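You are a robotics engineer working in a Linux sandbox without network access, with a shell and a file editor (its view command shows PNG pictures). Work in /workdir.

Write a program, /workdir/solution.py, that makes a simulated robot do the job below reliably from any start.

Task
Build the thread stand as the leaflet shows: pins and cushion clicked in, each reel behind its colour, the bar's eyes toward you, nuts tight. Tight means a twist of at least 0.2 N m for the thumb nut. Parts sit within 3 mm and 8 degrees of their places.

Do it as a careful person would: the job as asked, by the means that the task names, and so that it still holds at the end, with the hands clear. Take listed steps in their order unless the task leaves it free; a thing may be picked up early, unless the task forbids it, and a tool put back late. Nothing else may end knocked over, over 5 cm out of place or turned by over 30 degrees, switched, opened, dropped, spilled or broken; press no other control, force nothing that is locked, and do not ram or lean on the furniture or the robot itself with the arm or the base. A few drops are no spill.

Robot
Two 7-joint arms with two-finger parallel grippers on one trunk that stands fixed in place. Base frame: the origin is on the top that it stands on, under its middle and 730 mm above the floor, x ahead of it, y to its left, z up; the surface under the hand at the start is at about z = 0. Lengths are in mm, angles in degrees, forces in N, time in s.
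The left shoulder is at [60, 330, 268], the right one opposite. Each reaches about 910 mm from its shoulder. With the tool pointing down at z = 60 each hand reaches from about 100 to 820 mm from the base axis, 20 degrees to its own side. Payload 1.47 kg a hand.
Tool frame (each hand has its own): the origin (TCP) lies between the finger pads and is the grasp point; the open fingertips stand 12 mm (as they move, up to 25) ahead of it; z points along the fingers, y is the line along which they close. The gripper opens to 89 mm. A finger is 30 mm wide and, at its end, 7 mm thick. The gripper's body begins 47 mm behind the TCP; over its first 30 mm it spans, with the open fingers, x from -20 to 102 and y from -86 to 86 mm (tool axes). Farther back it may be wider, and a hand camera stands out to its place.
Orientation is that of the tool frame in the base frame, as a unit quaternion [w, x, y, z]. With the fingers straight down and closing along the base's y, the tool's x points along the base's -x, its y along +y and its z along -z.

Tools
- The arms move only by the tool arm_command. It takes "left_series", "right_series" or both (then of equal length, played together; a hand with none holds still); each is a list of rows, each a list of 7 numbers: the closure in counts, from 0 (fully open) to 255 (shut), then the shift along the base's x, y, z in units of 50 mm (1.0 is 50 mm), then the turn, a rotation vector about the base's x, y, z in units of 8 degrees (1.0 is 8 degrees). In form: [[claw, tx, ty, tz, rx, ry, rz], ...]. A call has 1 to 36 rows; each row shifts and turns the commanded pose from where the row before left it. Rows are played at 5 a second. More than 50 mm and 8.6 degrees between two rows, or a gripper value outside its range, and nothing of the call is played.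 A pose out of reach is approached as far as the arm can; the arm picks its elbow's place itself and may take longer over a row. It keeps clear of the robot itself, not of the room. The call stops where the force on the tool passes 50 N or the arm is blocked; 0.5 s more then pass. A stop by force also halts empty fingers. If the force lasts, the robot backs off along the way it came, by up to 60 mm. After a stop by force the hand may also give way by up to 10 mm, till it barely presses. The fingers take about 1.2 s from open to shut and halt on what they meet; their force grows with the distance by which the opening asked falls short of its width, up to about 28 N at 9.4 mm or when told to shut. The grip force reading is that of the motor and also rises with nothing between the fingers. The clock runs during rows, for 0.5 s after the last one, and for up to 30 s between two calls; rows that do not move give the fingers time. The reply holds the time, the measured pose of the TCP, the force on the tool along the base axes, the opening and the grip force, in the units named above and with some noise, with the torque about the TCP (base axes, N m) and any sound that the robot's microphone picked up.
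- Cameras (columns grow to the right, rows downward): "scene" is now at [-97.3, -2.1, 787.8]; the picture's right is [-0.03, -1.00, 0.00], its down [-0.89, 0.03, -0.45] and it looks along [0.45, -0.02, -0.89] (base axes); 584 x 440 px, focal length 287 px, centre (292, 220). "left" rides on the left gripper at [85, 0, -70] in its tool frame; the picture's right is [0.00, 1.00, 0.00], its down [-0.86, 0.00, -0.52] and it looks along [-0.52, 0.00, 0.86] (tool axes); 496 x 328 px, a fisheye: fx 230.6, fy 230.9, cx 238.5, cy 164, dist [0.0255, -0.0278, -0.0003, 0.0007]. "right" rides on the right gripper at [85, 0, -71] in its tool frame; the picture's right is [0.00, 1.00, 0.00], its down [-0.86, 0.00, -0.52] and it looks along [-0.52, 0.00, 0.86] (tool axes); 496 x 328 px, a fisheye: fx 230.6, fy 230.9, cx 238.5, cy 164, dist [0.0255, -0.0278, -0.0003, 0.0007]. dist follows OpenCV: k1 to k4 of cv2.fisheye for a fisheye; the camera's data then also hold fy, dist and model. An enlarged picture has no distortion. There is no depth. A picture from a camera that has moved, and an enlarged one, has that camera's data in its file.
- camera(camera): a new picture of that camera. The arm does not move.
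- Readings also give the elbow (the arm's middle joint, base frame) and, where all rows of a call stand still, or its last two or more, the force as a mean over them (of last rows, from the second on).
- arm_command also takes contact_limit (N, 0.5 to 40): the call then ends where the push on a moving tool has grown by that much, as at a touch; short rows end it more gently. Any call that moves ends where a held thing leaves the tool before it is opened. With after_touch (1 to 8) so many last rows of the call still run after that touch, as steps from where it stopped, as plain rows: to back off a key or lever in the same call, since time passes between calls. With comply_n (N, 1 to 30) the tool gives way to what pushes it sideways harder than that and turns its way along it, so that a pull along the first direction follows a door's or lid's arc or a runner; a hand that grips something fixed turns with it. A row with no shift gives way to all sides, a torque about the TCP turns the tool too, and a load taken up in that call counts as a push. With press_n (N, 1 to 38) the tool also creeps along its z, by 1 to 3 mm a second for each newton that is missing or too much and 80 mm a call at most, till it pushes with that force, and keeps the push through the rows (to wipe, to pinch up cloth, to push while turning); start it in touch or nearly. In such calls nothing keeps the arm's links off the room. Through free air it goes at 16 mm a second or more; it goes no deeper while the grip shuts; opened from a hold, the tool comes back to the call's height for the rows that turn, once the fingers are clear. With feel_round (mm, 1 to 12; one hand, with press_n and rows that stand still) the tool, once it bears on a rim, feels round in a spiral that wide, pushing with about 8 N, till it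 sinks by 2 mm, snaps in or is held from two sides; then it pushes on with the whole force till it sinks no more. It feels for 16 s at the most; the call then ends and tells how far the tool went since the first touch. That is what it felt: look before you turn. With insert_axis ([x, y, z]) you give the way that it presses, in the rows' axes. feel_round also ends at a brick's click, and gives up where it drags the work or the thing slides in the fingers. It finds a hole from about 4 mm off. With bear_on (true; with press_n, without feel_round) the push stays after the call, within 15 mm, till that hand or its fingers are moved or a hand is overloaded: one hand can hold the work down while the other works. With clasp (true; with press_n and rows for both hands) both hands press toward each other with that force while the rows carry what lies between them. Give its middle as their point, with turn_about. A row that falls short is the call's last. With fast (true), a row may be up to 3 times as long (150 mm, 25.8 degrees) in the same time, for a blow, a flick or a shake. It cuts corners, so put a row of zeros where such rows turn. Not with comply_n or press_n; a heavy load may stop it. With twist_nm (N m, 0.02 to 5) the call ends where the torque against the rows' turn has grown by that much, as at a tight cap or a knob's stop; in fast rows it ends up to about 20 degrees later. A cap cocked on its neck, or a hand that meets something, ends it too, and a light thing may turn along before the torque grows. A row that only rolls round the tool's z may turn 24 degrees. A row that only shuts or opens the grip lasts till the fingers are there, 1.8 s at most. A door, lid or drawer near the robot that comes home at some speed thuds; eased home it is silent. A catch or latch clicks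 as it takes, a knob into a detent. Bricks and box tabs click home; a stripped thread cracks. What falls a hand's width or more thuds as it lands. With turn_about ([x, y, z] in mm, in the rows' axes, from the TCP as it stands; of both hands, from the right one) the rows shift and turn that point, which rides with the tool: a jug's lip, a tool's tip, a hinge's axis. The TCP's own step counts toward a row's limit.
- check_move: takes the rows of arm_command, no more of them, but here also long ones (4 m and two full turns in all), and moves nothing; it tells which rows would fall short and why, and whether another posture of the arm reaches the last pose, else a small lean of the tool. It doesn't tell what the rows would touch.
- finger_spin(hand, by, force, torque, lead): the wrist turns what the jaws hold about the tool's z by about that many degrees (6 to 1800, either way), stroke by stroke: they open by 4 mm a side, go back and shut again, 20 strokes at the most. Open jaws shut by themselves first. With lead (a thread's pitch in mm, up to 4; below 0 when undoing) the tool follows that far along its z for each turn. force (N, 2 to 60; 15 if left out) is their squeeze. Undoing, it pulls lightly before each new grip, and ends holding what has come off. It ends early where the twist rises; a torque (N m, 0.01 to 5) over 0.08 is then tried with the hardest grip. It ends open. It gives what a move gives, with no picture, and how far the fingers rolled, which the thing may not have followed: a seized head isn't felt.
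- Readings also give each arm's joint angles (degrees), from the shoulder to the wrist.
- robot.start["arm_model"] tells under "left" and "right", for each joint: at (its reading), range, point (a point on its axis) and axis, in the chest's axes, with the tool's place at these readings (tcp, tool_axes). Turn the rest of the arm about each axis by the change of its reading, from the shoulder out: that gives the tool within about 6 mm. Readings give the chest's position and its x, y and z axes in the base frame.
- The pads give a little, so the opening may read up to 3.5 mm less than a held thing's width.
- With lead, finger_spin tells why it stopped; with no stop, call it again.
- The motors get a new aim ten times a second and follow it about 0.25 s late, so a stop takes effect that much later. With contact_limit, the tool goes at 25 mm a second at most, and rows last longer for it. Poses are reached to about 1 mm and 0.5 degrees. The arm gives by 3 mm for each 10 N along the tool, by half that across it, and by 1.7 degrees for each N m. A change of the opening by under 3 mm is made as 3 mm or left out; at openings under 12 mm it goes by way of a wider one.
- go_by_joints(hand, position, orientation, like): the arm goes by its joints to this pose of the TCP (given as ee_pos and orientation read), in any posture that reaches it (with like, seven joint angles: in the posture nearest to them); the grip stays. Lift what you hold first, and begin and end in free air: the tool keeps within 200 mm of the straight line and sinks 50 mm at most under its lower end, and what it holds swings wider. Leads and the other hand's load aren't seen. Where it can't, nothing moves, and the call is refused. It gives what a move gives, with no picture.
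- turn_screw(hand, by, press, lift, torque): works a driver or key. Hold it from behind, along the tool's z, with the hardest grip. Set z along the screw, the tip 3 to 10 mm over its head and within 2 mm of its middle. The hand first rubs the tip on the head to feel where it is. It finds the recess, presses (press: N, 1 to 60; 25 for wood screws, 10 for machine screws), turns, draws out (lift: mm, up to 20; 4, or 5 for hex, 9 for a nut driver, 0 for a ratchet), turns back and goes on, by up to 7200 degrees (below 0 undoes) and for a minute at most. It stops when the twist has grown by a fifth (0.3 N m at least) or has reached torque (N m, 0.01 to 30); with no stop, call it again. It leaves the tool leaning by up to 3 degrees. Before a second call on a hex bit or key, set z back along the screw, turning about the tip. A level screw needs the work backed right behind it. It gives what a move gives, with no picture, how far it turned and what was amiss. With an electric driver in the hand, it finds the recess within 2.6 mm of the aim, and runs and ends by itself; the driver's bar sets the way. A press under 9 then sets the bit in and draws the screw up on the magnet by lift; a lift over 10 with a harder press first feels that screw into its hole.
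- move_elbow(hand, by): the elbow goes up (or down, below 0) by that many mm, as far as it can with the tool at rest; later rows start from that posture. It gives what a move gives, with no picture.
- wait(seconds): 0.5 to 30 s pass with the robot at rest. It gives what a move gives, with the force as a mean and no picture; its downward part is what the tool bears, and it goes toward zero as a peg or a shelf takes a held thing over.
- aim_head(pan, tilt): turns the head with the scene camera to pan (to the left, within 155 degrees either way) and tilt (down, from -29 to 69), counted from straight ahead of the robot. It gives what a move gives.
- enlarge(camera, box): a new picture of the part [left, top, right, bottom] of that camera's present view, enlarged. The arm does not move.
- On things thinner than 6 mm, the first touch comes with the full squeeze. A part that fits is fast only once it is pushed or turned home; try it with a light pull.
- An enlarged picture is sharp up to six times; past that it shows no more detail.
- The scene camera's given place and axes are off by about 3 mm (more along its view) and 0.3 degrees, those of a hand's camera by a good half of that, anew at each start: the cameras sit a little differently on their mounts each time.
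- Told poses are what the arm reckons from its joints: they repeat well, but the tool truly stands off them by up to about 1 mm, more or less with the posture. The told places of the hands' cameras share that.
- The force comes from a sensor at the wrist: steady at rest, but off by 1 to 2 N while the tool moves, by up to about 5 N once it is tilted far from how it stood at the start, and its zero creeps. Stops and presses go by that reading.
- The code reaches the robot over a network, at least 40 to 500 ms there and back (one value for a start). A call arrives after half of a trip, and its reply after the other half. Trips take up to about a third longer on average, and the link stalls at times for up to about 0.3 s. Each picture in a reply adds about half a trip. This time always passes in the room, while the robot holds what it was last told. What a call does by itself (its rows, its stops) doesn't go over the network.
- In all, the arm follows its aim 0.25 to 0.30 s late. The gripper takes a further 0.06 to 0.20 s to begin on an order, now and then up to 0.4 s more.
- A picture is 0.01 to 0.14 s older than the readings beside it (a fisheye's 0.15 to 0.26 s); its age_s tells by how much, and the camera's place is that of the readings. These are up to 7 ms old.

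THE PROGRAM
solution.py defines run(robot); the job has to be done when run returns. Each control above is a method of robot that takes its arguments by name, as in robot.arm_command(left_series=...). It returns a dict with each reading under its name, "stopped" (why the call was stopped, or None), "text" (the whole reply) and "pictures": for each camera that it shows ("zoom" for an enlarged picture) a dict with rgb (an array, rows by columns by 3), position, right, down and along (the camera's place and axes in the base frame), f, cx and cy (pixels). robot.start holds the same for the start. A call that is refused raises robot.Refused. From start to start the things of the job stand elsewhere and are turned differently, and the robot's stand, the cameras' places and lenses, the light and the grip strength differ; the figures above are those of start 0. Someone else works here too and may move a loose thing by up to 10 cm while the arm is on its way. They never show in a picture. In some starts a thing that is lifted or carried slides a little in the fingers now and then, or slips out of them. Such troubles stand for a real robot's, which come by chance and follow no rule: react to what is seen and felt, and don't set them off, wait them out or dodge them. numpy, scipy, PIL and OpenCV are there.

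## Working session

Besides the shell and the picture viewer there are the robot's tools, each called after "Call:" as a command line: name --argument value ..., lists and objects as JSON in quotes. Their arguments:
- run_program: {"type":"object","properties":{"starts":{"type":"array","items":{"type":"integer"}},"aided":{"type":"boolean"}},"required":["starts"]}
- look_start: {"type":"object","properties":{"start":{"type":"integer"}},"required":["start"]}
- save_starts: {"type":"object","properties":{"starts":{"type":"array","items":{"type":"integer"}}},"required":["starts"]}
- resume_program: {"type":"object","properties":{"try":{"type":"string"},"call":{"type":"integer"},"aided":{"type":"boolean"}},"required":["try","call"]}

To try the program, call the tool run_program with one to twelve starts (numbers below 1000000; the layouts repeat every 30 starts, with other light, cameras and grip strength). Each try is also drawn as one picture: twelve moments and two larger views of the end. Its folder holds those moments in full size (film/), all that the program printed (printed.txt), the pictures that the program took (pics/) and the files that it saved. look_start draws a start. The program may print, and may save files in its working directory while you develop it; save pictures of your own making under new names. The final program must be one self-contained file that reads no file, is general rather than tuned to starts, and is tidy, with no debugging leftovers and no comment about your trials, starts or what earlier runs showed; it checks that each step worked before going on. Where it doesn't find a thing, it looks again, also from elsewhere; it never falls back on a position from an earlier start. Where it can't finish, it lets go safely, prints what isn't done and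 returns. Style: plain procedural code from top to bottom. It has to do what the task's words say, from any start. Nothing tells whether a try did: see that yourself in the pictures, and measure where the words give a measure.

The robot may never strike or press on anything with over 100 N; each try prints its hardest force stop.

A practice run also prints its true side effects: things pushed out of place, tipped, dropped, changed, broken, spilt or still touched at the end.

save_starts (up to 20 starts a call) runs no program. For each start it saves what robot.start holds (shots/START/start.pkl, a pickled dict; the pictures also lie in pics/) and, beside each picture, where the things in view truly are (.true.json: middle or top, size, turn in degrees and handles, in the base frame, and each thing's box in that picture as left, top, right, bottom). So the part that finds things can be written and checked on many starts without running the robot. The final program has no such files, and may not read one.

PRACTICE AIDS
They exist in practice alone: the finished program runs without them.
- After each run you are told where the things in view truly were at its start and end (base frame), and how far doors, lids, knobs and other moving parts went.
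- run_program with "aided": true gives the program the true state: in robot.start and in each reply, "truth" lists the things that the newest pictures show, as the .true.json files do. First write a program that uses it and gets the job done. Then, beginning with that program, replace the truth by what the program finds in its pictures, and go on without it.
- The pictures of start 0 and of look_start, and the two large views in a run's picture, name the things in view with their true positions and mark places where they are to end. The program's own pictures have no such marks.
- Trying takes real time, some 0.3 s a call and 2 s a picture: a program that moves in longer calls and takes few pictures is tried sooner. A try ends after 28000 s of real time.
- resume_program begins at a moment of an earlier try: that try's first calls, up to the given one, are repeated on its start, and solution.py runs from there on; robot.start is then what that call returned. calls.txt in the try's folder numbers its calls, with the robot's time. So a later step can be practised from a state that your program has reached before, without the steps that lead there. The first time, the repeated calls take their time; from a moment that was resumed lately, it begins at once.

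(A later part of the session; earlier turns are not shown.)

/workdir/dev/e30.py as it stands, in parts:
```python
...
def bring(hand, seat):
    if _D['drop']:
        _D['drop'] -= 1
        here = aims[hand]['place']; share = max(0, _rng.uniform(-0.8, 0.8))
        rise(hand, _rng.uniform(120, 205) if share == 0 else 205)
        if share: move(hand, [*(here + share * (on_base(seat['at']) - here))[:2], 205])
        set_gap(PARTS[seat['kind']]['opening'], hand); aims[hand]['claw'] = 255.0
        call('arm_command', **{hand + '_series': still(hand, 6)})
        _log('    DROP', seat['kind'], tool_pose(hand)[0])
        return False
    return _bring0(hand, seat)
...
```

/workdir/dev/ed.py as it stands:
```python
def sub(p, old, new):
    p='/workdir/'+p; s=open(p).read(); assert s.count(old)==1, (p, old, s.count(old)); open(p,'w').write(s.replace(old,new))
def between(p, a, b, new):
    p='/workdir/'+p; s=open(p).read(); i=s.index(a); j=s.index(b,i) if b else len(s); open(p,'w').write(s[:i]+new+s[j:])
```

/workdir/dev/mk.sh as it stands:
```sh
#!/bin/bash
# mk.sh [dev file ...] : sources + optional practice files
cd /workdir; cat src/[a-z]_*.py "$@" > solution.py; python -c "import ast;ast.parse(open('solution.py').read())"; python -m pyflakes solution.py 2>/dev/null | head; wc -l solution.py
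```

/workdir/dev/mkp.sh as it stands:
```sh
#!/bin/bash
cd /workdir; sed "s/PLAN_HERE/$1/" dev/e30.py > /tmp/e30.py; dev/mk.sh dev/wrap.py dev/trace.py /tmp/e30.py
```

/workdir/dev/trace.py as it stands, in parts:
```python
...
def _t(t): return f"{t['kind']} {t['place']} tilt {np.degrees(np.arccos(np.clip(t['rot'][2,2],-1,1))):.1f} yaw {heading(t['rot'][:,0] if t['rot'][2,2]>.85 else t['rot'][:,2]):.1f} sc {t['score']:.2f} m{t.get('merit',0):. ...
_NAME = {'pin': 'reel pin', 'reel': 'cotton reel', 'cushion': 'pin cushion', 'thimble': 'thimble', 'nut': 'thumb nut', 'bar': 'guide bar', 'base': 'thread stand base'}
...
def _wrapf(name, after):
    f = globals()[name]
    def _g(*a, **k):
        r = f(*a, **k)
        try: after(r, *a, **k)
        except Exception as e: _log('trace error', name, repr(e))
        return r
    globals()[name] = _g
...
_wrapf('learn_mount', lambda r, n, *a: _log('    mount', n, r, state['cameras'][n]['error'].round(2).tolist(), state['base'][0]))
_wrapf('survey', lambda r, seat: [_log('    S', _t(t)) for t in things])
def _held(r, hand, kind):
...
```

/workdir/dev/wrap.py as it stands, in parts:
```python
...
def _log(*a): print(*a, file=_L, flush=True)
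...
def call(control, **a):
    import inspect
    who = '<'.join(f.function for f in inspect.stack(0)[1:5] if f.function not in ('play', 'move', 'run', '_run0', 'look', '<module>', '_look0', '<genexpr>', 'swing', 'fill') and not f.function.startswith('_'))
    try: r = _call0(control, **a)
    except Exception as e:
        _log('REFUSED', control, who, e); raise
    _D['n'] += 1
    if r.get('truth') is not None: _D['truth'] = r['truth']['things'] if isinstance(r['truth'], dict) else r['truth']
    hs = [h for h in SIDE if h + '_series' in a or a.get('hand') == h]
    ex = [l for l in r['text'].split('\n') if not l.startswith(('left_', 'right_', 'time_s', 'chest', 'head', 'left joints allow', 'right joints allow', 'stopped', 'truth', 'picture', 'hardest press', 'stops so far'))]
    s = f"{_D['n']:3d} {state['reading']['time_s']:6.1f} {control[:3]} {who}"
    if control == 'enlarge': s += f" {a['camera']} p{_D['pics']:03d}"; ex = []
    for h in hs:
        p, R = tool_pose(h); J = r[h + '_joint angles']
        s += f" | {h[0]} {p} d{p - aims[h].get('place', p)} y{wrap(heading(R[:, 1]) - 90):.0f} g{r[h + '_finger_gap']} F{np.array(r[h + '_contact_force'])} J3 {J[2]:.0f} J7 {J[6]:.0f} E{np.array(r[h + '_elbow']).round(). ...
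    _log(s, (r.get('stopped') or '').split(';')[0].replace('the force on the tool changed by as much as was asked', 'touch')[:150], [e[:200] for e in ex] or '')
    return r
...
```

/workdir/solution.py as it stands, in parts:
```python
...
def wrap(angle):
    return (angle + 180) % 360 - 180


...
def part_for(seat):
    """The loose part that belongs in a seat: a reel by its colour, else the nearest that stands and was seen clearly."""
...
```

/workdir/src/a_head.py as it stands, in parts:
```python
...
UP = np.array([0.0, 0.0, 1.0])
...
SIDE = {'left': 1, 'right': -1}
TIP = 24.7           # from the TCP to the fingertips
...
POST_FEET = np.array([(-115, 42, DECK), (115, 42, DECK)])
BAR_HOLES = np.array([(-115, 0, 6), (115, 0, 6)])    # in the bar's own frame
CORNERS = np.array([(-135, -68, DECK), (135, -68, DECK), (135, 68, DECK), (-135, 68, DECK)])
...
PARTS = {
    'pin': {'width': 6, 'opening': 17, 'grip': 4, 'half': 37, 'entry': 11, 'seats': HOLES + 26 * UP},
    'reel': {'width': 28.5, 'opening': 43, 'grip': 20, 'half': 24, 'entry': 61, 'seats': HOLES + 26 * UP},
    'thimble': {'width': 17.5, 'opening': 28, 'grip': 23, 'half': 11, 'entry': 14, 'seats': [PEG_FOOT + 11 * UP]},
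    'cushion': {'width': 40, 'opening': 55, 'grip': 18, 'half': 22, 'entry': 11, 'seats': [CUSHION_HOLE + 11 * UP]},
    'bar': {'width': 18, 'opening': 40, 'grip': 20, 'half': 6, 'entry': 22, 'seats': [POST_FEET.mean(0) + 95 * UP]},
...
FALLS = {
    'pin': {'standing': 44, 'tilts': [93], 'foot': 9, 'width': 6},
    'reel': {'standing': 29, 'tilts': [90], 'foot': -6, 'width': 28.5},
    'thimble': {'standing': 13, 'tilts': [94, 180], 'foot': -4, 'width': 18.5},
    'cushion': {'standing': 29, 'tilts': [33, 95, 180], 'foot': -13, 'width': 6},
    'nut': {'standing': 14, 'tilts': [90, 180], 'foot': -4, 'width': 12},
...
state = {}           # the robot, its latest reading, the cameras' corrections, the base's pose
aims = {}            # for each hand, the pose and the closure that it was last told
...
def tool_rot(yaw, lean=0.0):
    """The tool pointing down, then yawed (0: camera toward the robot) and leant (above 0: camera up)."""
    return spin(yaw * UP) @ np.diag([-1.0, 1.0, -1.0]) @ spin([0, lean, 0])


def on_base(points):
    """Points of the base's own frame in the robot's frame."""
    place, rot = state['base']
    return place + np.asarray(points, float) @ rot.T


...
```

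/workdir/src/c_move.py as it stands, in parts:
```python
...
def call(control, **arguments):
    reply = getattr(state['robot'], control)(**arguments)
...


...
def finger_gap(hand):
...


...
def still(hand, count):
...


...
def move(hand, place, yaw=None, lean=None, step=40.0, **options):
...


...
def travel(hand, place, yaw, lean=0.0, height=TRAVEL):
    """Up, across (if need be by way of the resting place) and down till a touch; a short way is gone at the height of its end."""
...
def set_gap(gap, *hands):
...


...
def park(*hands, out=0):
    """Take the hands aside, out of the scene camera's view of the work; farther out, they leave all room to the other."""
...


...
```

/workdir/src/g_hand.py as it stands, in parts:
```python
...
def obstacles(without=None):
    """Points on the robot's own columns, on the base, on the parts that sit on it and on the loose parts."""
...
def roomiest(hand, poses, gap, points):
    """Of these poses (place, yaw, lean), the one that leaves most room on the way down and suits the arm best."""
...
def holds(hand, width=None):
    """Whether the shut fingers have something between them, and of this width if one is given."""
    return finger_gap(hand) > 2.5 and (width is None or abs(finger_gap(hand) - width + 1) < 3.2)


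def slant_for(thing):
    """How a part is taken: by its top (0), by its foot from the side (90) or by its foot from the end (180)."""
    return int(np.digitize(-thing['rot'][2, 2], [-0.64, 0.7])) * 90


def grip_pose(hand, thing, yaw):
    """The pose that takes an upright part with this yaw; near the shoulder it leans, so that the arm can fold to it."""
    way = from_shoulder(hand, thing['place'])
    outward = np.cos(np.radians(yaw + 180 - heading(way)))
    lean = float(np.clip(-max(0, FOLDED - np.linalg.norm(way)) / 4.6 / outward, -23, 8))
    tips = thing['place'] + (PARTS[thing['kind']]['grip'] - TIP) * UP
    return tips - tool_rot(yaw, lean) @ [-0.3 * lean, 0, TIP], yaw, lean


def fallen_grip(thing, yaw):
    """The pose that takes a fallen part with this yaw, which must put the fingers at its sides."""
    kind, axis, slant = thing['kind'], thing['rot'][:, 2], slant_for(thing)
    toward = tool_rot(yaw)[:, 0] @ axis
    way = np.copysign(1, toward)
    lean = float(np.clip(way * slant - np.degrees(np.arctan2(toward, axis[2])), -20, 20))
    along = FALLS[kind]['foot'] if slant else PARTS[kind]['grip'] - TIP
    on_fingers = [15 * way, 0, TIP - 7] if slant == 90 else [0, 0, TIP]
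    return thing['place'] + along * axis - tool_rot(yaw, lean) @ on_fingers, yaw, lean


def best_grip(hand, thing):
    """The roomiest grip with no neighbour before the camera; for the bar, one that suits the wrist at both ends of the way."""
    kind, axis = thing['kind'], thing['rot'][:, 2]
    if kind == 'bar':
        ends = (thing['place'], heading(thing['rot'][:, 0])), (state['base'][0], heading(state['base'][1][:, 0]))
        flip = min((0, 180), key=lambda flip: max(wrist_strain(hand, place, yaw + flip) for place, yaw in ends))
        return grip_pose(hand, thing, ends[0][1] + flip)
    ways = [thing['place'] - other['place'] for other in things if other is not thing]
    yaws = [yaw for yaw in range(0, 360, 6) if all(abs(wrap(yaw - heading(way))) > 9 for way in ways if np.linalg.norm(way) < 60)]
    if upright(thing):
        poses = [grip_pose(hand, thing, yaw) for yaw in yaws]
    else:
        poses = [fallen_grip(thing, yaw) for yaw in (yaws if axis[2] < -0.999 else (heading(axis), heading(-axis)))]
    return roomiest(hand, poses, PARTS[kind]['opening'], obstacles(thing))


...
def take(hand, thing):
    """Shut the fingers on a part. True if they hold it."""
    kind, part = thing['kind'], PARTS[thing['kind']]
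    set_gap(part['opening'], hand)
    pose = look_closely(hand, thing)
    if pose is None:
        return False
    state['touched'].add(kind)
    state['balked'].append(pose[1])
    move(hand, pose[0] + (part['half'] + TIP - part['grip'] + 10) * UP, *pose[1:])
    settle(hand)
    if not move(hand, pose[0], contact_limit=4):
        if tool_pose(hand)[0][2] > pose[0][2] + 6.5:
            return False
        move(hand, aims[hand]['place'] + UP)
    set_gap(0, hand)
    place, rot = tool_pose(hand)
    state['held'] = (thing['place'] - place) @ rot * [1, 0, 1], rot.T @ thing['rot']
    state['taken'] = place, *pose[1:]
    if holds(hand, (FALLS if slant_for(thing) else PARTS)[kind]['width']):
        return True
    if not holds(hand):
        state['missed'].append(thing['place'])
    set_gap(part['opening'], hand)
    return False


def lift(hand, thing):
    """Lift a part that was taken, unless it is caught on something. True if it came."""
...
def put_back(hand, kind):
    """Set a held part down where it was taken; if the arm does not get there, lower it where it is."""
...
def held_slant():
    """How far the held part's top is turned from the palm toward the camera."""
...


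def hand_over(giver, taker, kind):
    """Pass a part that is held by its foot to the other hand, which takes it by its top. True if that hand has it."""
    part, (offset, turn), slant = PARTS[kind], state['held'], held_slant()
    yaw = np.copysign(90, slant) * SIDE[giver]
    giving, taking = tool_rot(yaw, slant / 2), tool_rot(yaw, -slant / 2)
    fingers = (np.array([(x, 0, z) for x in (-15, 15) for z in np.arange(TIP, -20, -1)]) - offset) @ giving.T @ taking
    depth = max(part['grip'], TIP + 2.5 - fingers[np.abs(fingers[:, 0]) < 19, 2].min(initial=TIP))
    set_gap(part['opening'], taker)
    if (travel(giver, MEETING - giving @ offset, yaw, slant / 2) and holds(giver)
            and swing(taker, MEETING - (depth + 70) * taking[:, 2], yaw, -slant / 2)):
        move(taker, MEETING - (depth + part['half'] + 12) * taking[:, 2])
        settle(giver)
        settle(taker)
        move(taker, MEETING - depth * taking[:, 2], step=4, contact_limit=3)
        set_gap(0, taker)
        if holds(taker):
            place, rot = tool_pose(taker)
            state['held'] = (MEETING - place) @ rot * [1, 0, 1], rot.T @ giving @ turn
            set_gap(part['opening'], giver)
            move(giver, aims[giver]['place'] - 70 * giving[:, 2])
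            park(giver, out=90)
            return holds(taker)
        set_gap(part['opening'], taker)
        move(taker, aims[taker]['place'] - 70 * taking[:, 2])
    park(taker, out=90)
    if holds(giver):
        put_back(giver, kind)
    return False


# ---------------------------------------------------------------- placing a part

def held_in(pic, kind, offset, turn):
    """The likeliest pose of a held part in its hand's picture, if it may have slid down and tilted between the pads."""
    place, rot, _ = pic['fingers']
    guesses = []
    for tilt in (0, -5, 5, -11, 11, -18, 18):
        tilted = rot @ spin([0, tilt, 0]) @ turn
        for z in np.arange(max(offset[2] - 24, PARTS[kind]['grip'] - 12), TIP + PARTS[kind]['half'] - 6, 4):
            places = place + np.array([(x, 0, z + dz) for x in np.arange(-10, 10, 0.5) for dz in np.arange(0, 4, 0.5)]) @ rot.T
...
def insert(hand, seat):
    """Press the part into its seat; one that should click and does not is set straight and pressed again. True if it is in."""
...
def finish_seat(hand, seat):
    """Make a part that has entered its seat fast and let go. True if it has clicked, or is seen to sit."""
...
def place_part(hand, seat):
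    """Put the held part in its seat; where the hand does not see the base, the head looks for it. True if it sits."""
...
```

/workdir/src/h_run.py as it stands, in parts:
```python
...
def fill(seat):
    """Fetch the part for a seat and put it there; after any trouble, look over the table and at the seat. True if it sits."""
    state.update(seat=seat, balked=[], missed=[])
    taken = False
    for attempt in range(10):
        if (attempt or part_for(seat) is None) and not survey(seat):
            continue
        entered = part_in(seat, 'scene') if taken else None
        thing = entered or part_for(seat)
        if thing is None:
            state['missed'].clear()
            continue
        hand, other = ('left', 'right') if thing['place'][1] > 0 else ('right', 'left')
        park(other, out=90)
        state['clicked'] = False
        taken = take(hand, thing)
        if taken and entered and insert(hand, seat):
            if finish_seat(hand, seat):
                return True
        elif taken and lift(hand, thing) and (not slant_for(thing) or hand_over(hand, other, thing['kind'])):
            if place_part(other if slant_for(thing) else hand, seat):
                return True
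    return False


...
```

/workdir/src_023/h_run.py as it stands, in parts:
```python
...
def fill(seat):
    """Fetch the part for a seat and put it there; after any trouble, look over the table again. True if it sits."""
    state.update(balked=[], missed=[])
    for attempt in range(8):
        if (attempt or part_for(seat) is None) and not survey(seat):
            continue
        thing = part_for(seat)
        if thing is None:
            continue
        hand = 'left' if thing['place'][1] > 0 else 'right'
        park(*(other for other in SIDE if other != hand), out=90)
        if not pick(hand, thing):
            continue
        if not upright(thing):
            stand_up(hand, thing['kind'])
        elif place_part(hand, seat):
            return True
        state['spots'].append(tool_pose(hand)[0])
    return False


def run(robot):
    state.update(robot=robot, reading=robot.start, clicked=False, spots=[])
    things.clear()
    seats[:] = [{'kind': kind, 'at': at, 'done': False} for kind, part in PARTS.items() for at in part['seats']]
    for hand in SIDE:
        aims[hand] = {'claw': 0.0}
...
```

```bash
cd /workdir && dev/s.sh '024*'; for s in 12 19 24; do grep -E "near|S thimble" runs/024_start$s/log.txt | cut -c1-190 | head -7; done
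```

```text
024_start12 th!FAIL@313[pppppppppp] 
024_start19 th!FAIL@352[pppppppppp] 
024_start24 th!FAIL@322[pppppppppp] 
    S thimble [ 450.5 -278.6   10.9] tilt 94.0 yaw -85.7 sc 0.51 m0.54 [-0.0, 0.08]
    near thimble [ 450.6 -280.3    9.1] tilt 91.0 yaw -87.0 sc 0.68 m0.00 [0.05, 0.03] was [ 450.5 -278.6   10.9] 0.51 tilt 94 T (array([ 450., -280.,    9.]), -178.0, 90)
    S thimble [ 450.5 -278.6   10.9] tilt 94.0 yaw -85.7 sc 0.51 m0.54 [0.04, 0.13]
    near thimble [ 450.3 -280.3    8.4] tilt 90.4 yaw -87.4 sc 0.77 m0.00 [0.14, 0.36] was [ 450.5 -278.6   10.9] 0.51 tilt 94 T (array([ 450., -280.,    9.]), -178.0, 90)
    S thimble [ 499.8 -483.8   12.9] tilt 94.0 yaw 93.7 sc 0.36 m0.32 [0.04, 0.03]
    S thimble [ 450.5 -278.4   10.9] tilt 94.0 yaw -85.3 sc 0.51 m0.53 [0.04, 0.09]
    near thimble [ 450.3 -280.2    8.4] tilt 90.3 yaw -87.3 sc 0.78 m0.00 [0.14, 0.41] was [ 450.5 -278.4   10.9] 0.51 tilt 94 T (array([ 450., -280.,    9.]), -178.0, 90)
    S thimble [ 340.4 -437.5   13. ] tilt 0.0 yaw 0.0 sc 0.50 m0.61 [0.08, 0.23]
    near thimble [ 339.1 -438.     8.6] tilt 90.4 yaw -83.0 sc 0.79 m0.00 [0.07, 0.14] was [ 340.4 -437.5   13. ] 0.50 tilt 0 T (array([ 339., -438.,    9.]), -173.0, 90)
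    near thimble [ 338.9 -438.     8.4] tilt 91.5 yaw -82.8 sc 0.63 m0.00 [0.1, 0.18] was [ 339.1 -438.     8.6] 0.50 tilt 90 T (array([ 339., -438.,    9.]), -173.0, 90)
    S thimble [ 505.6 -476.7   12.9] tilt 94.0 yaw 137.5 sc 0.38 m0.34 [0.03, 0.11]
    near thimble [ 485.  -494.7   13.6] tilt 95.3 yaw 133.5 sc 0.05 m0.00 [0.06, 0.12] was [ 505.6 -476.7   12.9] 0.38 tilt 94 T (array([ 339., -438.,    9.]), -173.0, 90)
    S thimble [ 339.9 -437.2   13. ] tilt 0.0 yaw 0.0 sc 0.57 m0.68 [0.09, 0.24]
    near thimble [ 339.1 -438.     8.4] tilt 89.7 yaw -82.9 sc 0.65 m0.00 [0.12, 0.37] was [ 339.9 -437.2   13. ] 0.57 tilt 0 T (array([ 339., -438.,    9.]), -173.0, 90)
    S thimble [ 363.  -430.5   10.9] tilt 94.0 yaw -88.9 sc 0.60 m0.60 [0.1, 0.28]
    near thimble [ 363.9 -432.4    8.9] tilt 90.9 yaw -89.3 sc 0.68 m0.00 [-0.0, 0.02] was [ 363.  -430.5   10.9] 0.60 tilt 94 T (array([ 364., -432.,    9.]), 1.0, 90)
    S thimble [ 503.6 -476.7   12.9] tilt 94.0 yaw 137.6 sc 0.37 m0.33 [0.03, 0.02]
    near thimble [ 482.1 -493.1   12.1] tilt 94.3 yaw -40.1 sc 0.10 m0.00 [0.03, 0.05] was [ 503.6 -476.7   12.9] 0.37 tilt 94 T (array([ 364., -432.,    9.]), 1.0, 90)
    S thimble [ 363.1 -430.5   10.9] tilt 94.0 yaw -87.9 sc 0.58 m0.58 [0.11, 0.29]
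    near thimble [ 363.9 -432.3    8.8] tilt 90.9 yaw -89.3 sc 0.66 m0.00 [0.0, 0.02] was [ 363.1 -430.5   10.9] 0.58 tilt 94 T (array([ 364., -432.,    9.]), 1.0, 90)
    S thimble [ 363.1 -430.5   10.9] tilt 94.0 yaw -87.7 sc 0.60 m0.60 [0.11, 0.3]
```

```bash
cd /workdir && f=runs/024_start24/log.txt; grep -B3 -A8 -m1 "near thimble" $f | cut -c1-250
```

```text
 75  162.3 go_ travel<look_closely<take | r [ 363.1 -412.9  205.2] d[ 32.8 -48.  -24.3] y91 g28.1 F[-0.1 -0.2  0. ] J3 15 J7 62 E[ -15 -263  548]  
 76  169.1 arm travel<look_closely | r [ 361.8 -412.6   64. ] d[-0.8  0.1 -0.5] y91 g28.1 F[-0.1 -0.1  0.2] J3 18 J7 62 E[  65 -314  565]  
 77  169.1 enl look_closely<take right p035  
    near thimble [ 363.9 -432.4    8.9] tilt 90.9 yaw -89.3 sc 0.68 m0.00 [-0.0, 0.02] was [ 363.  -430.5   10.9] 0.60 tilt 94 T (array([ 364., -432.,    9.]), 1.0, 90)
 78  171.8 arm take | r [ 363. -414.   49.] d[-0.7 -0.3 -0.6] y91 g28.1 F[-0.2 -0.4  0.1] J3 20 J7 68 E[  77 -320  565]  
 79  173.1 arm settle<take | r [ 364.1 -413.1   50.1] d[0.4 0.6 0.5] y91 g28.1 F[-0.4 -0.6  0.1] J3 20 J7 68 E[  78 -320  565]  
 80  174.3 arm settle<take | r [ 363.1 -414.1   49.2] d[-0.6 -0.4 -0.4] y91 g28.1 F[-0.3 -0.3  0.2] J3 20 J7 68 E[  78 -320  565]  
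 81  175.8 arm take | r [ 364.2 -413.2   36.7] d[0.5 0.5 9.8] y91 g28.1 F[ 0.  -0.4  0.8] J3 20 J7 68 E[  90 -329  564] stopped in row 1 (right hand): touch 
    pick False thimble
 82  177.1 go_ travel<park<table_pictures | l [330.  364.8 229.8] d[  0.3 -90.5   0.1] y90 g0.0 F[ 0.  -0.1  0. ] J3 -8 J7 -92 E[-94 342 522]  
 83  179.1 arm rise<travel | r [ 363.8 -414.2  205.4] d[-0.4 -1.   0.4] y91 g28.1 F[-0.2 -0.3 -0.1] J3 15 J7 65 E[ -20 -262  546]  
 84  183.0 go_ travel<park<table_pictures | r [ 329.9 -364.6  230. ] d[-34.3  48.6  25. ] y-90 g28.1 F[-0.2 -0.5 -0.1] J3 -8 J7 -92 E[ -95 -344  522]  
```

```bash
cd /workdir && python - <<'E'
exec(open('dev/ed.py').read())
sub('src/a_head.py',"[94, 180]","[91, 180]")
sub('src/a_head.py',"BAR_HOLES =","LAY_BY = np.array([0, -120, 0])    # clear table before the base\nBAR_HOLES =")
between('src/g_hand.py','def slant_for','def grip_pose','''def slant_for(thing):
    """The angle between a part's top and the palm at which it is taken: 0, 90 or 180."""
    return int(np.digitize(-thing['rot'][2, 2], [-0.64, 0.7])) * 90


def by_foot(thing):
    """Whether a part is taken by its foot: if that points up, or if it lies where there is room for it."""
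    return slant_for(thing) == 180 or slant_for(thing) == 90 and np.linalg.norm(thing['place'] - on_base(LAY_BY)) < 40


''')
between('src/g_hand.py','def fallen_grip','def best_grip','''def fallen_grip(thing, yaw):
    """The pose that takes a fallen part with this yaw; each failed grip on a lying part shifts the next along it."""
    kind, axis, slant = thing['kind'], thing['rot'][:, 2], slant_for(thing)
    toward = tool_rot(yaw)[:, 0] @ axis
    lean = float(np.clip(np.copysign(slant, toward) - np.degrees(np.arctan2(toward, axis[2])), -20, 20))
    if slant != 90:
        along = FALLS[kind]['foot'] if slant else PARTS[kind]['grip'] - TIP
    else:
        along = FALLS[kind]['foot'] - 15 if by_foot(thing) else (0, 0.5, -0.2)[len(state['balked']) % 3] * PARTS[kind]['half']
    return thing['place'] + along * axis - (TIP - 7 * (slant == 90)) * tool_rot(yaw, lean)[:, 2], yaw, lean


''')
sub('src/g_hand.py',"(FALLS if slant_for(thing) else PARTS)","(FALLS if by_foot(thing) else PARTS)")
sub('src/g_hand.py',"def hand_over(",'''def lay_by(hand, thing):
    """Lay a part that was taken lying on the clear table before the base. True if it lies there."""
    part, (offset, turn) = PARTS[thing['kind']], state['held']
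    middle, lean = on_base(LAY_BY) + part['width'] / 2 * UP, held_slant() - np.copysign(90, held_slant())
    state['balked'] = []
    poses = [(middle - tool_rot(yaw, lean) @ offset, yaw, lean) for yaw in range(0, 360, 6)]
    place, yaw, lean = roomiest(hand, poses, part['opening'], obstacles())
    if not (travel(hand, place + 30 * UP, yaw, lean) and holds(hand)):
        return False
    move(hand, place - 3 * UP, step=8, contact_limit=2)
    set_gap(part['opening'], hand)
    thing.update(place=middle, rot=tool_rot(yaw, lean) @ turn)
    return True


def hand_over(''')
sub('src/g_hand.py','''    park(taker, out=90)
    if holds(giver):
        put_back(giver, kind)
    return False
''','''    park(taker, out=90)
    return False


def set_right(hand, thing):
    """Lift a part that was taken and, if it had fallen, get hold of its top. The hand that then has it, or None."""
    lifted = lift(hand, thing)
    if lifted and slant_for(thing) and not by_foot(thing):
        lifted = lay_by(hand, thing) and take(hand, thing) and lift(hand, thing)
    if lifted and not slant_for(thing):
        return hand
    if lifted and by_foot(thing) and hand_over(hand, OTHER[hand], thing['kind']):
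        return OTHER[hand]
    return None
''')
sub('src/g_hand.py','''        if not holds(hand):
            return False
    put_back(hand, seat['kind'])
    return False
''','''        if not holds(hand):
            break
    return False
''')
sub('src/g_hand.py','''    return finger_gap(hand) > 2.5 and (width''','''    return aims[hand]['claw'] == 255 and finger_gap(hand) > 2.5 and (width''')
sub('src/a_head.py',"TIP = ","OTHER = {'left': 'right', 'right': 'left'}\nTIP = ")
between('src/h_run.py',"        hand, other =",'def run','''        hand = 'left' if thing['place'][1] > 0 else 'right'
        park(OTHER[hand], out=90)
        state['clicked'] = False
        taken = take(hand, thing)
        if taken and entered and insert(hand, seat):
            if finish_seat(hand, seat):
                return True
        elif taken:
            holder = set_right(hand, thing)
            if holder and place_part(holder, seat):
                return True
        for hand in filter(holds, SIDE):
            put_back(hand, seat['kind'])
    return False


''')
sub('dev/e30.py',"set_gap(PARTS[seat['kind']]['opening'], hand); aims[hand]['claw'] = 255.0\n        call('arm_command', **{hand + '_series': still(hand, 6)})","set_gap(PARTS[seat['kind']]['opening'], hand); set_gap(0, hand)")
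E
dev/mkp.sh '{12: 0}'
```

```text
1397 solution.py
```

Call:
run_program --starts '[24]' --aided true

```text
start 24: the program ran to its end; ended at 253 s after 119 calls; force stops 0; side effects: none; picture: runs/025_start24/film.png
truly, at the start (base frame, mm): thread stand base middle [284.0, -83.0, 64.0], turned -20.0 degrees; cotton reel middle [325.0, 173.0, 30.0], turned 0.0 degrees; cotton reel middle [265.0, 237.0, 30.0], turned 0.0 degrees; cotton reel middle [385.0, 173.0, 30.0], turned 0.0 degrees; cotton reel middle [265.0, 173.0, 30.0], turned 0.0 degrees; cotton reel middle [385.0, 237.0, 30.0], turned 0.0 degrees; cotton reel middle [325.0, 237.0, 30.0], turned 0.0 degrees; thimble middle [364.0, -432.0, 9.0], turned 1.0 degrees; guide bar middle [355.0, -270.0, 20.0], turned 0.0 degrees; reel pin middle [250.0, -315.0, 45.0], turned 0.0 degrees; reel pin middle [250.0, -360.0, 45.0], turned 0.0 degrees; reel pin middle [285.0, -315.0, 45.0], turned 0.0 degrees; reel pin middle [285.0, -360.0, 45.0], turned 0.0 degrees; reel pin middle [320.0, -315.0, 45.0], turned 0.0 degrees; reel pin middle [320.0, -360.0, 45.0], turned 0.0 degrees; pin cushion middle [369.0, -338.0, 30.0], turned 0.0 degrees
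truly, at the end (base frame, mm): thread stand base middle [273.0, -38.0, 64.0], turned -89.0 degrees; cotton reel middle [325.0, 173.0, 30.0], turned 0.0 degrees; cotton reel middle [265.0, 237.0, 30.0], turned 0.0 degrees; cotton reel middle [385.0, 173.0, 30.0], turned 0.0 degrees; cotton reel middle [265.0, 173.0, 30.0], turned 0.0 degrees; cotton reel middle [385.0, 237.0, 30.0], turned 0.0 degrees; cotton reel middle [325.0, 237.0, 30.0], turned 0.0 degrees; thimble middle [315.0, -81.0, 27.0], turned 51.0 degrees; guide bar middle [355.0, -270.0, 20.0], turned 0.0 degrees; reel pin middle [250.0, -315.0, 45.0], turned 0.0 degrees; reel pin middle [250.0, -360.0, 45.0], turned 0.0 degrees; reel pin middle [285.0, -315.0, 45.0], turned 0.0 degrees; reel pin middle [285.0, -360.0, 45.0], turned 0.0 degrees; reel pin middle [320.0, -315.0, 45.0], turned 0.0 degrees; reel pin middle [320.0, -360.0, 45.0], turned 0.0 degrees; pin cushion middle [369.0, -338.0, 30.0], turned 0.0 degrees
```

```bash
cd /workdir && f=runs/025_start24/log.txt; a=$(grep -n -m1 "near thimble" $f | cut -d: -f1); tail -n +$a $f | sed -E 's/ E\[[^]]*\]//g; s/array//g; s/ +/ /g; s/\[ /[/g' | grep -v "enl " | cut -c1-190
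```

```text
 near thimble [363.9 -432.3 9.1] tilt 90.6 yaw -89.1 sc 0.68 m0.00 [0.03, 0.06] was [365.1 -429.7 11.3] 0.58 tilt 91 T (([364., -432., 9.]), 1.0, 90)
 78 169.6 arm take | r [364.4 -431.5 49.8] d[0.5 1. 0.3] y91 g28.1 F[0. -0.2 0.1] J3 20 J7 66 
 79 170.8 arm settle<take | r [364. -432.4 49.7] d[0.1 0.1 0.2] y91 g28.1 F[0. -0.2 0.1] J3 20 J7 66 
 80 172.8 arm take | r [363.8 -432.5 27.2] d[-0.1 -0. 0.4] y91 g28.1 F[-0.2 -0.1 0.2] J3 20 J7 68 
 81 174.4 arm set_gap<take | r [363.8 -432.5 27.2] d[-0.1 -0. 0.4] y91 g17.2 F[-0.3 -0.2 0.2] J3 20 J7 68 
 pick True thimble
 82 176.0 arm lift | r [364.5 -432.7 40.8] d[0.6 -0.2 0. ] y91 g17.2 F[-0.2 -0.3 0.1] J3 20 J7 67 
 83 178.1 arm rise<travel | r [364. -432.8 204.8] d[0.1 -0.3 -0.2] y91 g17.2 F[-0.3 -0.3 0. ] J3 15 J7 63 
 84 180.8 go_ travel<lay_by<set_right | r [153.4 -40.9 205.2] d[-210.5 391.6 0.2] y-114 g17.2 F[-0.1 -0.5 0. ] J3 14 J7 -1 
 85 187.8 arm travel<lay_by | r [153.5 -41.2 56.6] d[0.1 -0.2 -0.3] y-114 g17.2 F[-0.1 -0.3 0. ] J3 19 J7 1 
 86 190.0 arm lay_by<set_right | r [153.4 -41.1 26.9] d[-0. -0.1 3. ] y-114 g17.2 F[-0.1 -0.7 1.2] J3 20 J7 4 stopped in row 6 (right hand): touch 
 87 191.6 arm set_gap<lay_by<set_right | r [153.4 -41. 26.9] d[0. 0.1 0. ] y-114 g28.4 F[0. -0.4 0.5] J3 20 J7 4 
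 88 192.9 arm set_gap<take<set_right | r [153.4 -41. 26.8] d[0. 0.1 -0.1] y-114 g28.4 F[-0.1 -0.4 0.3] J3 20 J7 4 
 89 194.2 arm rise<travel | r [153.1 -40.6 61.5] d[-0.3 0.5 0.3] y-114 g28.4 F[-0.1 -0.5 -0.1] J3 19 J7 1 
 90 196.0 arm travel<look_closely | r [146.2 -58.1 61.4] d[0.5 0.3 0.2] y-114 g28.4 F[0.2 -0.2 0.2] J3 18 J7 -1 
 near thimble [153.3 -41.2 8.7] tilt 90.8 yaw 65.7 sc 0.73 m0.00 [0.01, 0.04] was [153.4 -41. 8.8] 0.58 tilt 90 T (([153., -41., 9.]), 156.0, 90)
 92 199.0 arm take | r [145. -58.2 50. ] d[-0.6 0.1 0.6] y-114 g28.4 F[0.1 -0.3 0. ] J3 19 J7 -0 
 93 200.3 arm settle<take<set_right | r [146. -58.1 48.8] d[0.4 0.2 -0.6] y-115 g28.4 F[0. -0.5 0.2] J3 19 J7 0 
 94 201.5 arm settle<take<set_right | r [145.9 -58. 49.6] d[0.3 0.3 0.2] y-114 g28.4 F[-0.2 -0.6 -0.1] J3 20 J7 1 
 95 203.5 arm take | r [145.6 -58.5 26.4] d[0. -0.2 -0.3] y-114 g28.4 F[-0.1 -0.3 0.1] J3 20 J7 3 
 96 205.4 arm set_gap<take<set_right | r [145.6 -58.5 26.4] d[0. -0.2 -0.3] y-114 g17.2 F[-0.1 -0.4 0.2] J3 20 J7 3 
 pick True thimble
 97 207.0 arm lift | r [145.5 -58.6 40.9] d[-0.1 -0.3 0.2] y-114 g17.2 F[-0.1 -0.5 0. ] J3 20 J7 1 
 98 208.8 arm set_gap<hand_over<set_right | l [330.4 454.8 229.6] d[0. -0.7 -0.1] y90 g28.1 F[-0.3 -0.2 -0.2] J3 -9 J7 -110 
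 99 210.9 arm rise<travel | r [146. -58.4 205.5] d[0.4 -0.1 0.5] y-114 g17.2 F[0. -0.3 -0.2] J3 15 J7 -2 
100 213.3 go_ travel<hand_over | r [330.2 -26.2 233.7] d[184.6 32.1 28.7] y-90 g17.2 F[0.1 0.1 -0.8] J3 -30 J7 -84 
101 218.3 go_ hand_over<set_right | l [329.9 65.6 301.2] d[-0.5 -389.9 71.5] y-90 g28.1 F[-0.3 0.3 -0.5] J3 -20 J7 102 
102 219.7 arm hand_over | l [330.2 33.1 266.6] d[0.2 0.6 -1. ] y-90 g28.1 F[-0.6 0.3 -0.4] J3 -20 J7 98 
103 222.0 arm hand_over | l [330.1 16.2 250.7] d[0.1 -0.1 -0.6] y-90 g28.1 F[-0.4 0. -0.4] J3 -20 J7 95 
104 223.6 arm set_gap<hand_over<set_right | l [329.9 16.2 250.7] d[-0.1 -0.1 -0.6] y-90 g17.2 F[-1.1 -0.1 -0.4] J3 -20 J7 95 
105 225.3 arm set_gap<hand_over<set_right | r [330.4 -25.9 233.9] d[0.2 0.3 0.2] y-90 g28.4 F[0.1 -0.2 -0.9] J3 -30 J7 -84 
106 226.7 arm hand_over | r [329.8 -75.9 283.4] d[-0.4 -0.2 0.2] y-90 g28.4 F[0.1 -0.1 -0.9] J3 -27 J7 -77 
107 228.9 go_ travel<park<hand_over | r [330.2 -455.6 230. ] d[0. -379.9 -53.2] y-90 g28.4 F[-0.1 -0.4 0.3] J3 -10 J7 -110 
 hand_over True right left thimble [-0.4 0. 22.6] 0.1
108 230.8 go_ travel<bring<bring | l [316.9 -81.2 205. ] d[-13.1 -97.5 -46.3] y-144 g17.2 F[-0.6 0.1 -0.2] J3 -7 J7 94 
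109 236.4 arm travel<bring | l [317.1 -80.6 91.3] d[0.2 0.5 -0.3] y-144 g17.2 F[-0.3 0. -0.5] J3 -6 J7 92 
 base_in base [272.4 -37.3 0.3] tilt 0.0 yaw -88.5 sc 0.83 m0.00 T [(([273., -38., 64.]), -89.0, 0)]
 held True thimble off [-0.2 0.2 21.9] tilt -0.0 lean 0.1 sc 0.88 Toff [-0.2 0.2 21.3] Ttilt 1
112 239.5 arm lower | l [315.9 -80.8 67.2] d[0.2 0.1 -0. ] y-144 g17.2 F[-0.4 -0.1 -0.3] J3 -5 J7 92 
113 242.5 arm lower<place_part | l [315.4 -80.6 48.8] d[-0.3 0.3 2.6] y-144 g17.2 F[-0.1 0.4 0.2] J3 -5 J7 92 stopped in row 11 (left hand): touch 
 insert True thimble short -0.4 click False
114 243.9 arm set_gap<finish_seat<place_part | l [315.4 -80.5 48.8] d[0. 0.1 0. ] y-144 g27.6 F[-0.3 0.3 -0.4] J3 -5 J7 92 
115 245.2 arm rise<finish_seat | l [315.5 -80.5 82.7] d[0.1 0.1 0. ] y-144 g27.6 F[-0.5 0.1 -0.6] J3 -5 J7 92 
 part_in True thimble [314.9 -81.1 26.6] tilt 0.0 yaw -88.5 sc 0.74 m0.00 d [-0.7 0.1 -0.7] T (([315., -81., 27.]), 51.0, 0)
 sits True left
=== fill True thimble [45. 42. 27.] call 116
117 247.3 arm rise<travel | l [315.4 -80.6 205. ] d[0. 0. 0.] y-144 g27.6 F[-0.2 0. -0.3] J3 -4 J7 94 
118 251.8 go_ travel<park | l [330.1 364.4 230.5] d[14.7 445. 25.5] y90 g27.6 F[-0.3 0. -0.4] J3 -8 J7 -92 
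119 253.0 go_ travel<park | r [330.1 -364.4 230.1] d[-0.1 91.2 0.1] y-90 g28.4 F[0. -0.4 -0.1] J3 -8 J7 -92 
real 284.06163024902344 cpu 85.772840506
```

```bash
cd /workdir && cat >> dev/mkp.sh <<'E'
sed -i 's/for attempt in range(10)/for attempt in range(5)/' solution.py
E
python - <<'E'
exec(open('/workdir/dev/ed.py').read())
sub('dev/trace.py',"_wrapf('survey', lambda r, seat: [_log('    S', _t(t)) for t in things])","_wrapf('survey', lambda r, seat: [_log('    S', _t(t)) for t in things] + [_log('    SEEN', seat['kind'], [(t['place'].round().tolist(), round(float(np.degrees(np.arccos(np.clip(t['rot'][2, 2], -1, 1))))), round(t['merit'], 2)) for t in [part_for(seat)] if t], 'T', [(c.tolist(), y, t) for c, y, t in _D.get('all', {}).get(_NAME[seat['kind']], []) if t > 6 or seat['kind'] not in ('pin', 'reel')])])")
sub('dev/wrap.py',"    hs = [h for","    if control == 'enlarge' and 'table_pictures' in who and _D['truth']:\n        if _D.get('at') != r.get('time_s', state['reading']['time_s']) and _D['n'] - _D.get('nn', 0) > 1: _D['all'] = {}\n        _D['nn'] = _D['n']\n        for t in _D['truth']:\n            L = _D['all'].setdefault(t['name'], [])\n            if all(np.linalg.norm(c - t['centre']) > 5 for c, _, _ in L): L.append((np.array(t['centre'], float), t['yaw'], t['tilt']))\n    hs = [h for")
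E
dev/mkp.sh '{0: 0, 1: 1, 2: 0, 3: 0, 4: 0, 5: 0, 6: 1, 7: 1, 12: 1, 13: 1, 14: 1, 15: 1}'
```

```text
1403 solution.py
```

Call:
run_program --starts '[1,2,3,5,9,13]' --aided true

```text
start 1: the program ran to its end; ended at 1780 s after 818 calls; force stops 0; side effects: none; picture: runs/026_start1/film.png
truly, at the start (base frame, mm): thread stand base middle [305.0, 6.0, 64.0], turned 161.0 degrees; cotton reel middle [325.0, 173.0, 30.0], turned 0.0 degrees; cotton reel middle [265.0, 237.0, 30.0], turned 0.0 degrees; cotton reel middle [385.0, 173.0, 30.0], turned 0.0 degrees; cotton reel middle [265.0, 173.0, 30.0], turned 0.0 degrees; cotton reel middle [385.0, 237.0, 30.0], turned 0.0 degrees; cotton reel middle [325.0, 237.0, 30.0], turned 0.0 degrees; thimble middle [429.0, -441.0, 11.0], turned 116.0 degrees; guide bar middle [355.0, -270.0, 20.0], turned 0.0 degrees; reel pin middle [250.0, -315.0, 45.0], turned 0.0 degrees; reel pin middle [250.0, -360.0, 45.0], turned 0.0 degrees; reel pin middle [285.0, -315.0, 45.0], turned 0.0 degrees; reel pin middle [285.0, -360.0, 45.0], turned 0.0 degrees; reel pin middle [320.0, -315.0, 45.0], turned 0.0 degrees; reel pin middle [320.0, -360.0, 45.0], turned 0.0 degrees; pin cushion middle [369.0, -338.0, 30.0], turned 0.0 degrees
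truly, at the end (base frame, mm): thread stand base middle [272.0, -38.0, 64.0], turned -92.0 degrees; cotton reel middle [262.0, 122.0, 23.0], turned 14.0 degrees; cotton reel middle [317.0, 121.0, 22.0], turned 174.0 degrees; cotton reel middle [385.0, 173.0, 30.0], turned 0.0 degrees; cotton reel middle [265.0, 173.0, 30.0], turned 0.0 degrees; cotton reel middle [385.0, 237.0, 30.0], turned 0.0 degrees; cotton reel middle [246.0, 70.0, 43.0], turned -107.0 degrees; thimble middle [312.0, -83.0, 27.0], turned 156.0 degrees; guide bar middle [327.0, -105.0, 22.0], turned 13.0 degrees; reel pin middle [296.0, -207.0, 5.0], turned -62.0 degrees; reel pin middle [246.0, 71.0, 42.0], turned -163.0 degrees; reel pin middle [244.0, 28.0, 42.0], turned 38.0 degrees; reel pin middle [243.0, -15.0, 42.0], turned 36.0 degrees; reel pin middle [240.0, -101.0, 42.0], turned 52.0 degrees; reel pin middle [241.0, -58.0, 42.0], turned 96.0 degrees; pin cushion middle [315.0, 1.0, 27.0], turned 42.0 degrees

start 2: the program ran to its end; ended at 1194 s after 550 calls; force stops 0; side effects: none; picture: runs/026_start2/film.png
truly, at the start (base frame, mm): thread stand base middle [355.0, -73.0, 64.0], turned 174.0 degrees; cotton reel middle [375.0, 173.0, 30.0], turned 0.0 degrees; cotton reel middle [315.0, 237.0, 30.0], turned 0.0 degrees; cotton reel middle [435.0, 173.0, 30.0], turned 0.0 degrees; cotton reel middle [315.0, 173.0, 30.0], turned 0.0 degrees; cotton reel middle [435.0, 237.0, 30.0], turned 0.0 degrees; cotton reel middle [375.0, 237.0, 30.0], turned 0.0 degrees; thimble middle [446.0, -450.0, 11.0], turned -20.0 degrees; guide bar middle [405.0, -270.0, 20.0], turned 0.0 degrees; reel pin middle [300.0, -315.0, 45.0], turned 0.0 degrees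; reel pin middle [300.0, -360.0, 45.0], turned 0.0 degrees; reel pin middle [335.0, -315.0, 45.0], turned 0.0 degrees; reel pin middle [335.0, -360.0, 45.0], turned 0.0 degrees; reel pin middle [370.0, -315.0, 45.0], turned 0.0 degrees; reel pin middle [370.0, -360.0, 45.0], turned 0.0 degrees; pin cushion middle [419.0, -338.0, 30.0], turned 0.0 degrees
truly, at the end (base frame, mm): thread stand base middle [273.0, -38.0, 64.0], turned -92.0 degrees; cotton reel middle [247.0, 70.0, 43.0], turned -98.0 degrees; cotton reel middle [245.0, 27.0, 43.0], turned -51.0 degrees; cotton reel middle [435.0, 173.0, 30.0], turned 0.0 degrees; cotton reel middle [315.0, 173.0, 30.0], turned 0.0 degrees; cotton reel middle [435.0, 237.0, 30.0], turned 0.0 degrees; cotton reel middle [375.0, 237.0, 30.0], turned 0.0 degrees; thimble middle [314.0, -84.0, 27.0], turned 45.0 degrees; guide bar middle [311.0, -38.0, 111.0], turned -92.0 degrees; reel pin middle [246.0, 71.0, 42.0], turned -143.0 degrees; reel pin middle [245.0, 27.0, 42.0], turned 66.0 degrees; reel pin middle [244.0, -15.0, 42.0], turned 94.0 degrees; reel pin middle [242.0, -58.0, 42.0], turned 36.0 degrees; reel pin middle [240.0, -144.0, 42.0], turned 64.0 degrees; reel pin middle [241.0, -101.0, 42.0], turned 90.0 degrees; pin cushion middle [316.0, 1.0, 27.0], turned 52.0 degrees

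start 3: the program ran to its end; ended at 2183 s after 888 calls; force stops 4, the hardest at 59 N; side effects: pressed on wally- with the arm or base; picture: runs/026_start3/film.png
truly, at the start (base frame, mm): thread stand base middle [353.0, 80.0, 64.0], turned -11.0 degrees; cotton reel middle [367.0, 277.0, 30.0], turned 2.0 degrees; cotton reel middle [305.0, 339.0, 30.0], turned 2.0 degrees; cotton reel middle [427.0, 278.0, 30.0], turned 2.0 degrees; cotton reel middle [307.0, 275.0, 30.0], turned 2.0 degrees; cotton reel middle [425.0, 342.0, 30.0], turned 2.0 degrees; cotton reel middle [365.0, 340.0, 30.0], turned 2.0 degrees; thimble middle [383.0, -320.0, 11.0], turned 65.0 degrees; guide bar middle [405.0, -170.0, 20.0], turned 0.0 degrees; reel pin middle [300.0, -215.0, 45.0], turned 0.0 degrees; reel pin middle [300.0, -260.0, 45.0], turned 0.0 degrees; reel pin middle [335.0, -215.0, 45.0], turned 0.0 degrees; reel pin middle [335.0, -260.0, 45.0], turned 0.0 degrees; reel pin middle [370.0, -215.0, 45.0], turned 0.0 degrees; reel pin middle [370.0, -260.0, 45.0], turned 0.0 degrees; pin cushion middle [419.0, -238.0, 30.0], turned 0.0 degrees
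truly, at the end (base frame, mm):

start 5: the program ran to its end; ended at 1734 s after 717 calls; force stops 0; side effects: none; picture: runs/026_start5/film.png
truly, at the start (base frame, mm): thread stand base middle [362.0, -4.0, 64.0], turned -103.0 degrees; cotton reel middle [375.0, 223.0, 30.0], turned 0.0 degrees; cotton reel middle [315.0, 287.0, 30.0], turned 0.0 degrees; cotton reel middle [435.0, 223.0, 30.0], turned 0.0 degrees; cotton reel middle [315.0, 223.0, 30.0], turned 0.0 degrees; cotton reel middle [435.0, 287.0, 30.0], turned 0.0 degrees; cotton reel middle [375.0, 287.0, 30.0], turned 0.0 degrees; thimble middle [328.0, -397.0, 11.0], turned 3.0 degrees; guide bar middle [405.0, -220.0, 20.0], turned 0.0 degrees; reel pin middle [300.0, -265.0, 45.0], turned 0.0 degrees; reel pin middle [300.0, -310.0, 45.0], turned 0.0 degrees; reel pin middle [335.0, -265.0, 45.0], turned 0.0 degrees; reel pin middle [335.0, -310.0, 45.0], turned 0.0 degrees; reel pin middle [370.0, -265.0, 45.0], turned 0.0 degrees; reel pin middle [370.0, -310.0, 45.0], turned 0.0 degrees; pin cushion middle [419.0, -288.0, 30.0], turned 0.0 degrees
truly, at the end (base frame, mm): thread stand base middle [239.0, -3.0, 64.0], turned -92.0 degrees; cotton reel middle [347.0, 237.0, 19.0], turned -15.0 degrees; cotton reel middle [212.0, 63.0, 43.0], turned -32.0 degrees; cotton reel middle [435.0, 223.0, 30.0], turned 0.0 degrees; cotton reel middle [314.0, 224.0, 30.0], turned -2.0 degrees; cotton reel middle [435.0, 287.0, 30.0], turned 0.0 degrees; cotton reel middle [375.0, 287.0, 30.0], turned 0.0 degrees; thimble middle [300.0, -201.0, 15.0], turned 0.0 degrees; guide bar middle [277.0, -5.0, 111.0], turned -93.0 degrees; reel pin middle [211.0, 62.0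, 42.0], turned 50.0 degrees; reel pin middle [213.0, 105.0, 42.0], turned -141.0 degrees; reel pin middle [210.0, 20.0, 42.0], turned 22.0 degrees; reel pin middle [208.0, -23.0, 42.0], turned 41.0 degrees; reel pin middle [204.0, -109.0, 42.0], turned 45.0 degrees; reel pin middle [206.0, -66.0, 42.0], turned 42.0 degrees; pin cushion middle [398.0, -33.0, 17.0], turned 175.0 degrees

start 9: the program ran to its end; ended at 1665 s after 729 calls; force stops 0; side effects: none; picture: runs/026_start9/film.png
truly, at the start (base frame, mm): thread stand base middle [338.0, 119.0, 64.0], turned -23.0 degrees; cotton reel middle [375.0, 323.0, 30.0], turned 0.0 degrees; cotton reel middle [315.0, 387.0, 30.0], turned 0.0 degrees; cotton reel middle [435.0, 323.0, 30.0], turned 0.0 degrees; cotton reel middle [315.0, 323.0, 30.0], turned 0.0 degrees; cotton reel middle [435.0, 387.0, 30.0], turned 0.0 degrees; cotton reel middle [375.0, 387.0, 30.0], turned 0.0 degrees; thimble middle [423.0, -296.0, 11.0], turned 154.0 degrees; guide bar middle [405.0, -120.0, 20.0], turned 0.0 degrees; reel pin middle [300.0, -165.0, 45.0], turned 0.0 degrees; reel pin middle [300.0, -210.0, 45.0], turned 0.0 degrees; reel pin middle [335.0, -165.0, 45.0], turned 0.0 degrees; reel pin middle [335.0, -210.0, 45.0], turned 0.0 degrees; reel pin middle [370.0, -165.0, 45.0], turned 0.0 degrees; reel pin middle [370.0, -210.0, 45.0], turned 0.0 degrees; pin cushion middle [419.0, -188.0, 30.0], turned 0.0 degrees
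truly, at the end (base frame, mm): thread stand base middle [320.0, 80.0, 64.0], turned -88.0 degrees; cotton reel middle [285.0, 187.0, 43.0], turned -153.0 degrees; cotton reel middle [287.0, 144.0, 43.0], turned 163.0 degrees; cotton reel middle [435.0, 323.0, 30.0], turned 0.0 degrees; cotton reel middle [315.0, 323.0, 30.0], turned 0.0 degrees; cotton reel middle [435.0, 387.0, 30.0], turned 0.0 degrees; cotton reel middle [375.0, 387.0, 30.0], turned 0.0 degrees; thimble middle [362.0, 38.0, 27.0], turned 53.0 degrees; guide bar middle [358.0, 82.0, 111.0], turned -88.0 degrees; reel pin middle [339.0, -60.0, 18.0], turned 158.0 degrees; reel pin middle [286.0, 187.0, 42.0], turned 31.0 degrees; reel pin middle [289.0, 101.0, 42.0], turned 66.0 degrees; reel pin middle [287.0, 144.0, 42.0], turned 50.0 degrees; reel pin middle [292.0, 15.0, 42.0], turned 36.0 degrees; reel pin middle [291.0, 58.0, 42.0], turned 7.0 degrees; pin cushion middle [501.0, 144.0, 17.0], turned 87.0 degrees

start 13: the program ran to its end; ended at 1908 s after 803 calls; force stops 0; side effects: none; picture: runs/026_start13/film.png
truly, at the start (base frame, mm): thread stand base middle [302.0, -38.0, 64.0], turned -149.0 degrees; cotton reel middle [325.0, 223.0, 30.0], turned 0.0 degrees; cotton reel middle [265.0, 287.0, 30.0], turned 0.0 degrees; cotton reel middle [385.0, 223.0, 30.0], turned 0.0 degrees; cotton reel middle [265.0, 223.0, 30.0], turned 0.0 degrees; cotton reel middle [385.0, 287.0, 30.0], turned 0.0 degrees; cotton reel middle [325.0, 287.0, 30.0], turned 0.0 degrees; thimble middle [435.0, -402.0, 11.0], turned -70.0 degrees; guide bar middle [355.0, -220.0, 20.0], turned 0.0 degrees; reel pin middle [250.0, -265.0, 45.0], turned 0.0 degrees;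 reel pin middle [250.0, -310.0, 45.0], turned 0.0 degrees; reel pin middle [285.0, -265.0, 45.0], turned 0.0 degrees; reel pin middle [285.0, -310.0, 45.0], turned 0.0 degrees; reel pin middle [320.0, -265.0, 45.0], turned 0.0 degrees; reel pin middle [320.0, -310.0, 45.0], turned 0.0 degrees; pin cushion middle [369.0, -288.0, 30.0], turned 0.0 degrees
truly, at the end (base frame, mm): thread stand base middle [240.0, -4.0, 64.0], turned -91.0 degrees; cotton reel middle [213.0, 105.0, 43.0], turned 13.0 degrees; cotton reel middle [212.0, 60.0, 43.0], turned -55.0 degrees; cotton reel middle [385.0, 223.0, 30.0], turned 0.0 degrees; cotton reel middle [265.0, 224.0, 30.0], turned -1.0 degrees; cotton reel middle [385.0, 287.0, 30.0], turned 0.0 degrees; cotton reel middle [325.0, 287.0, 30.0], turned 0.0 degrees; thimble middle [281.0, -50.0, 27.0], turned 1.0 degrees; guide bar middle [339.0, -167.0, 10.0], turned -2.0 degrees; reel pin middle [211.0, 61.0, 42.0], turned -55.0 degrees; reel pin middle [213.0, 104.0, 42.0], turned -169.0 degrees; reel pin middle [210.0, 18.0, 42.0], turned 47.0 degrees; reel pin middle [210.0, -25.0, 42.0], turned 38.0 degrees; reel pin middle [207.0, -111.0, 42.0], turned 35.0 degrees; reel pin middle [208.0, -68.0, 42.0], turned 101.0 degrees; pin cushion middle [326.0, -111.0, 19.0], turned 3.0 degrees
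```

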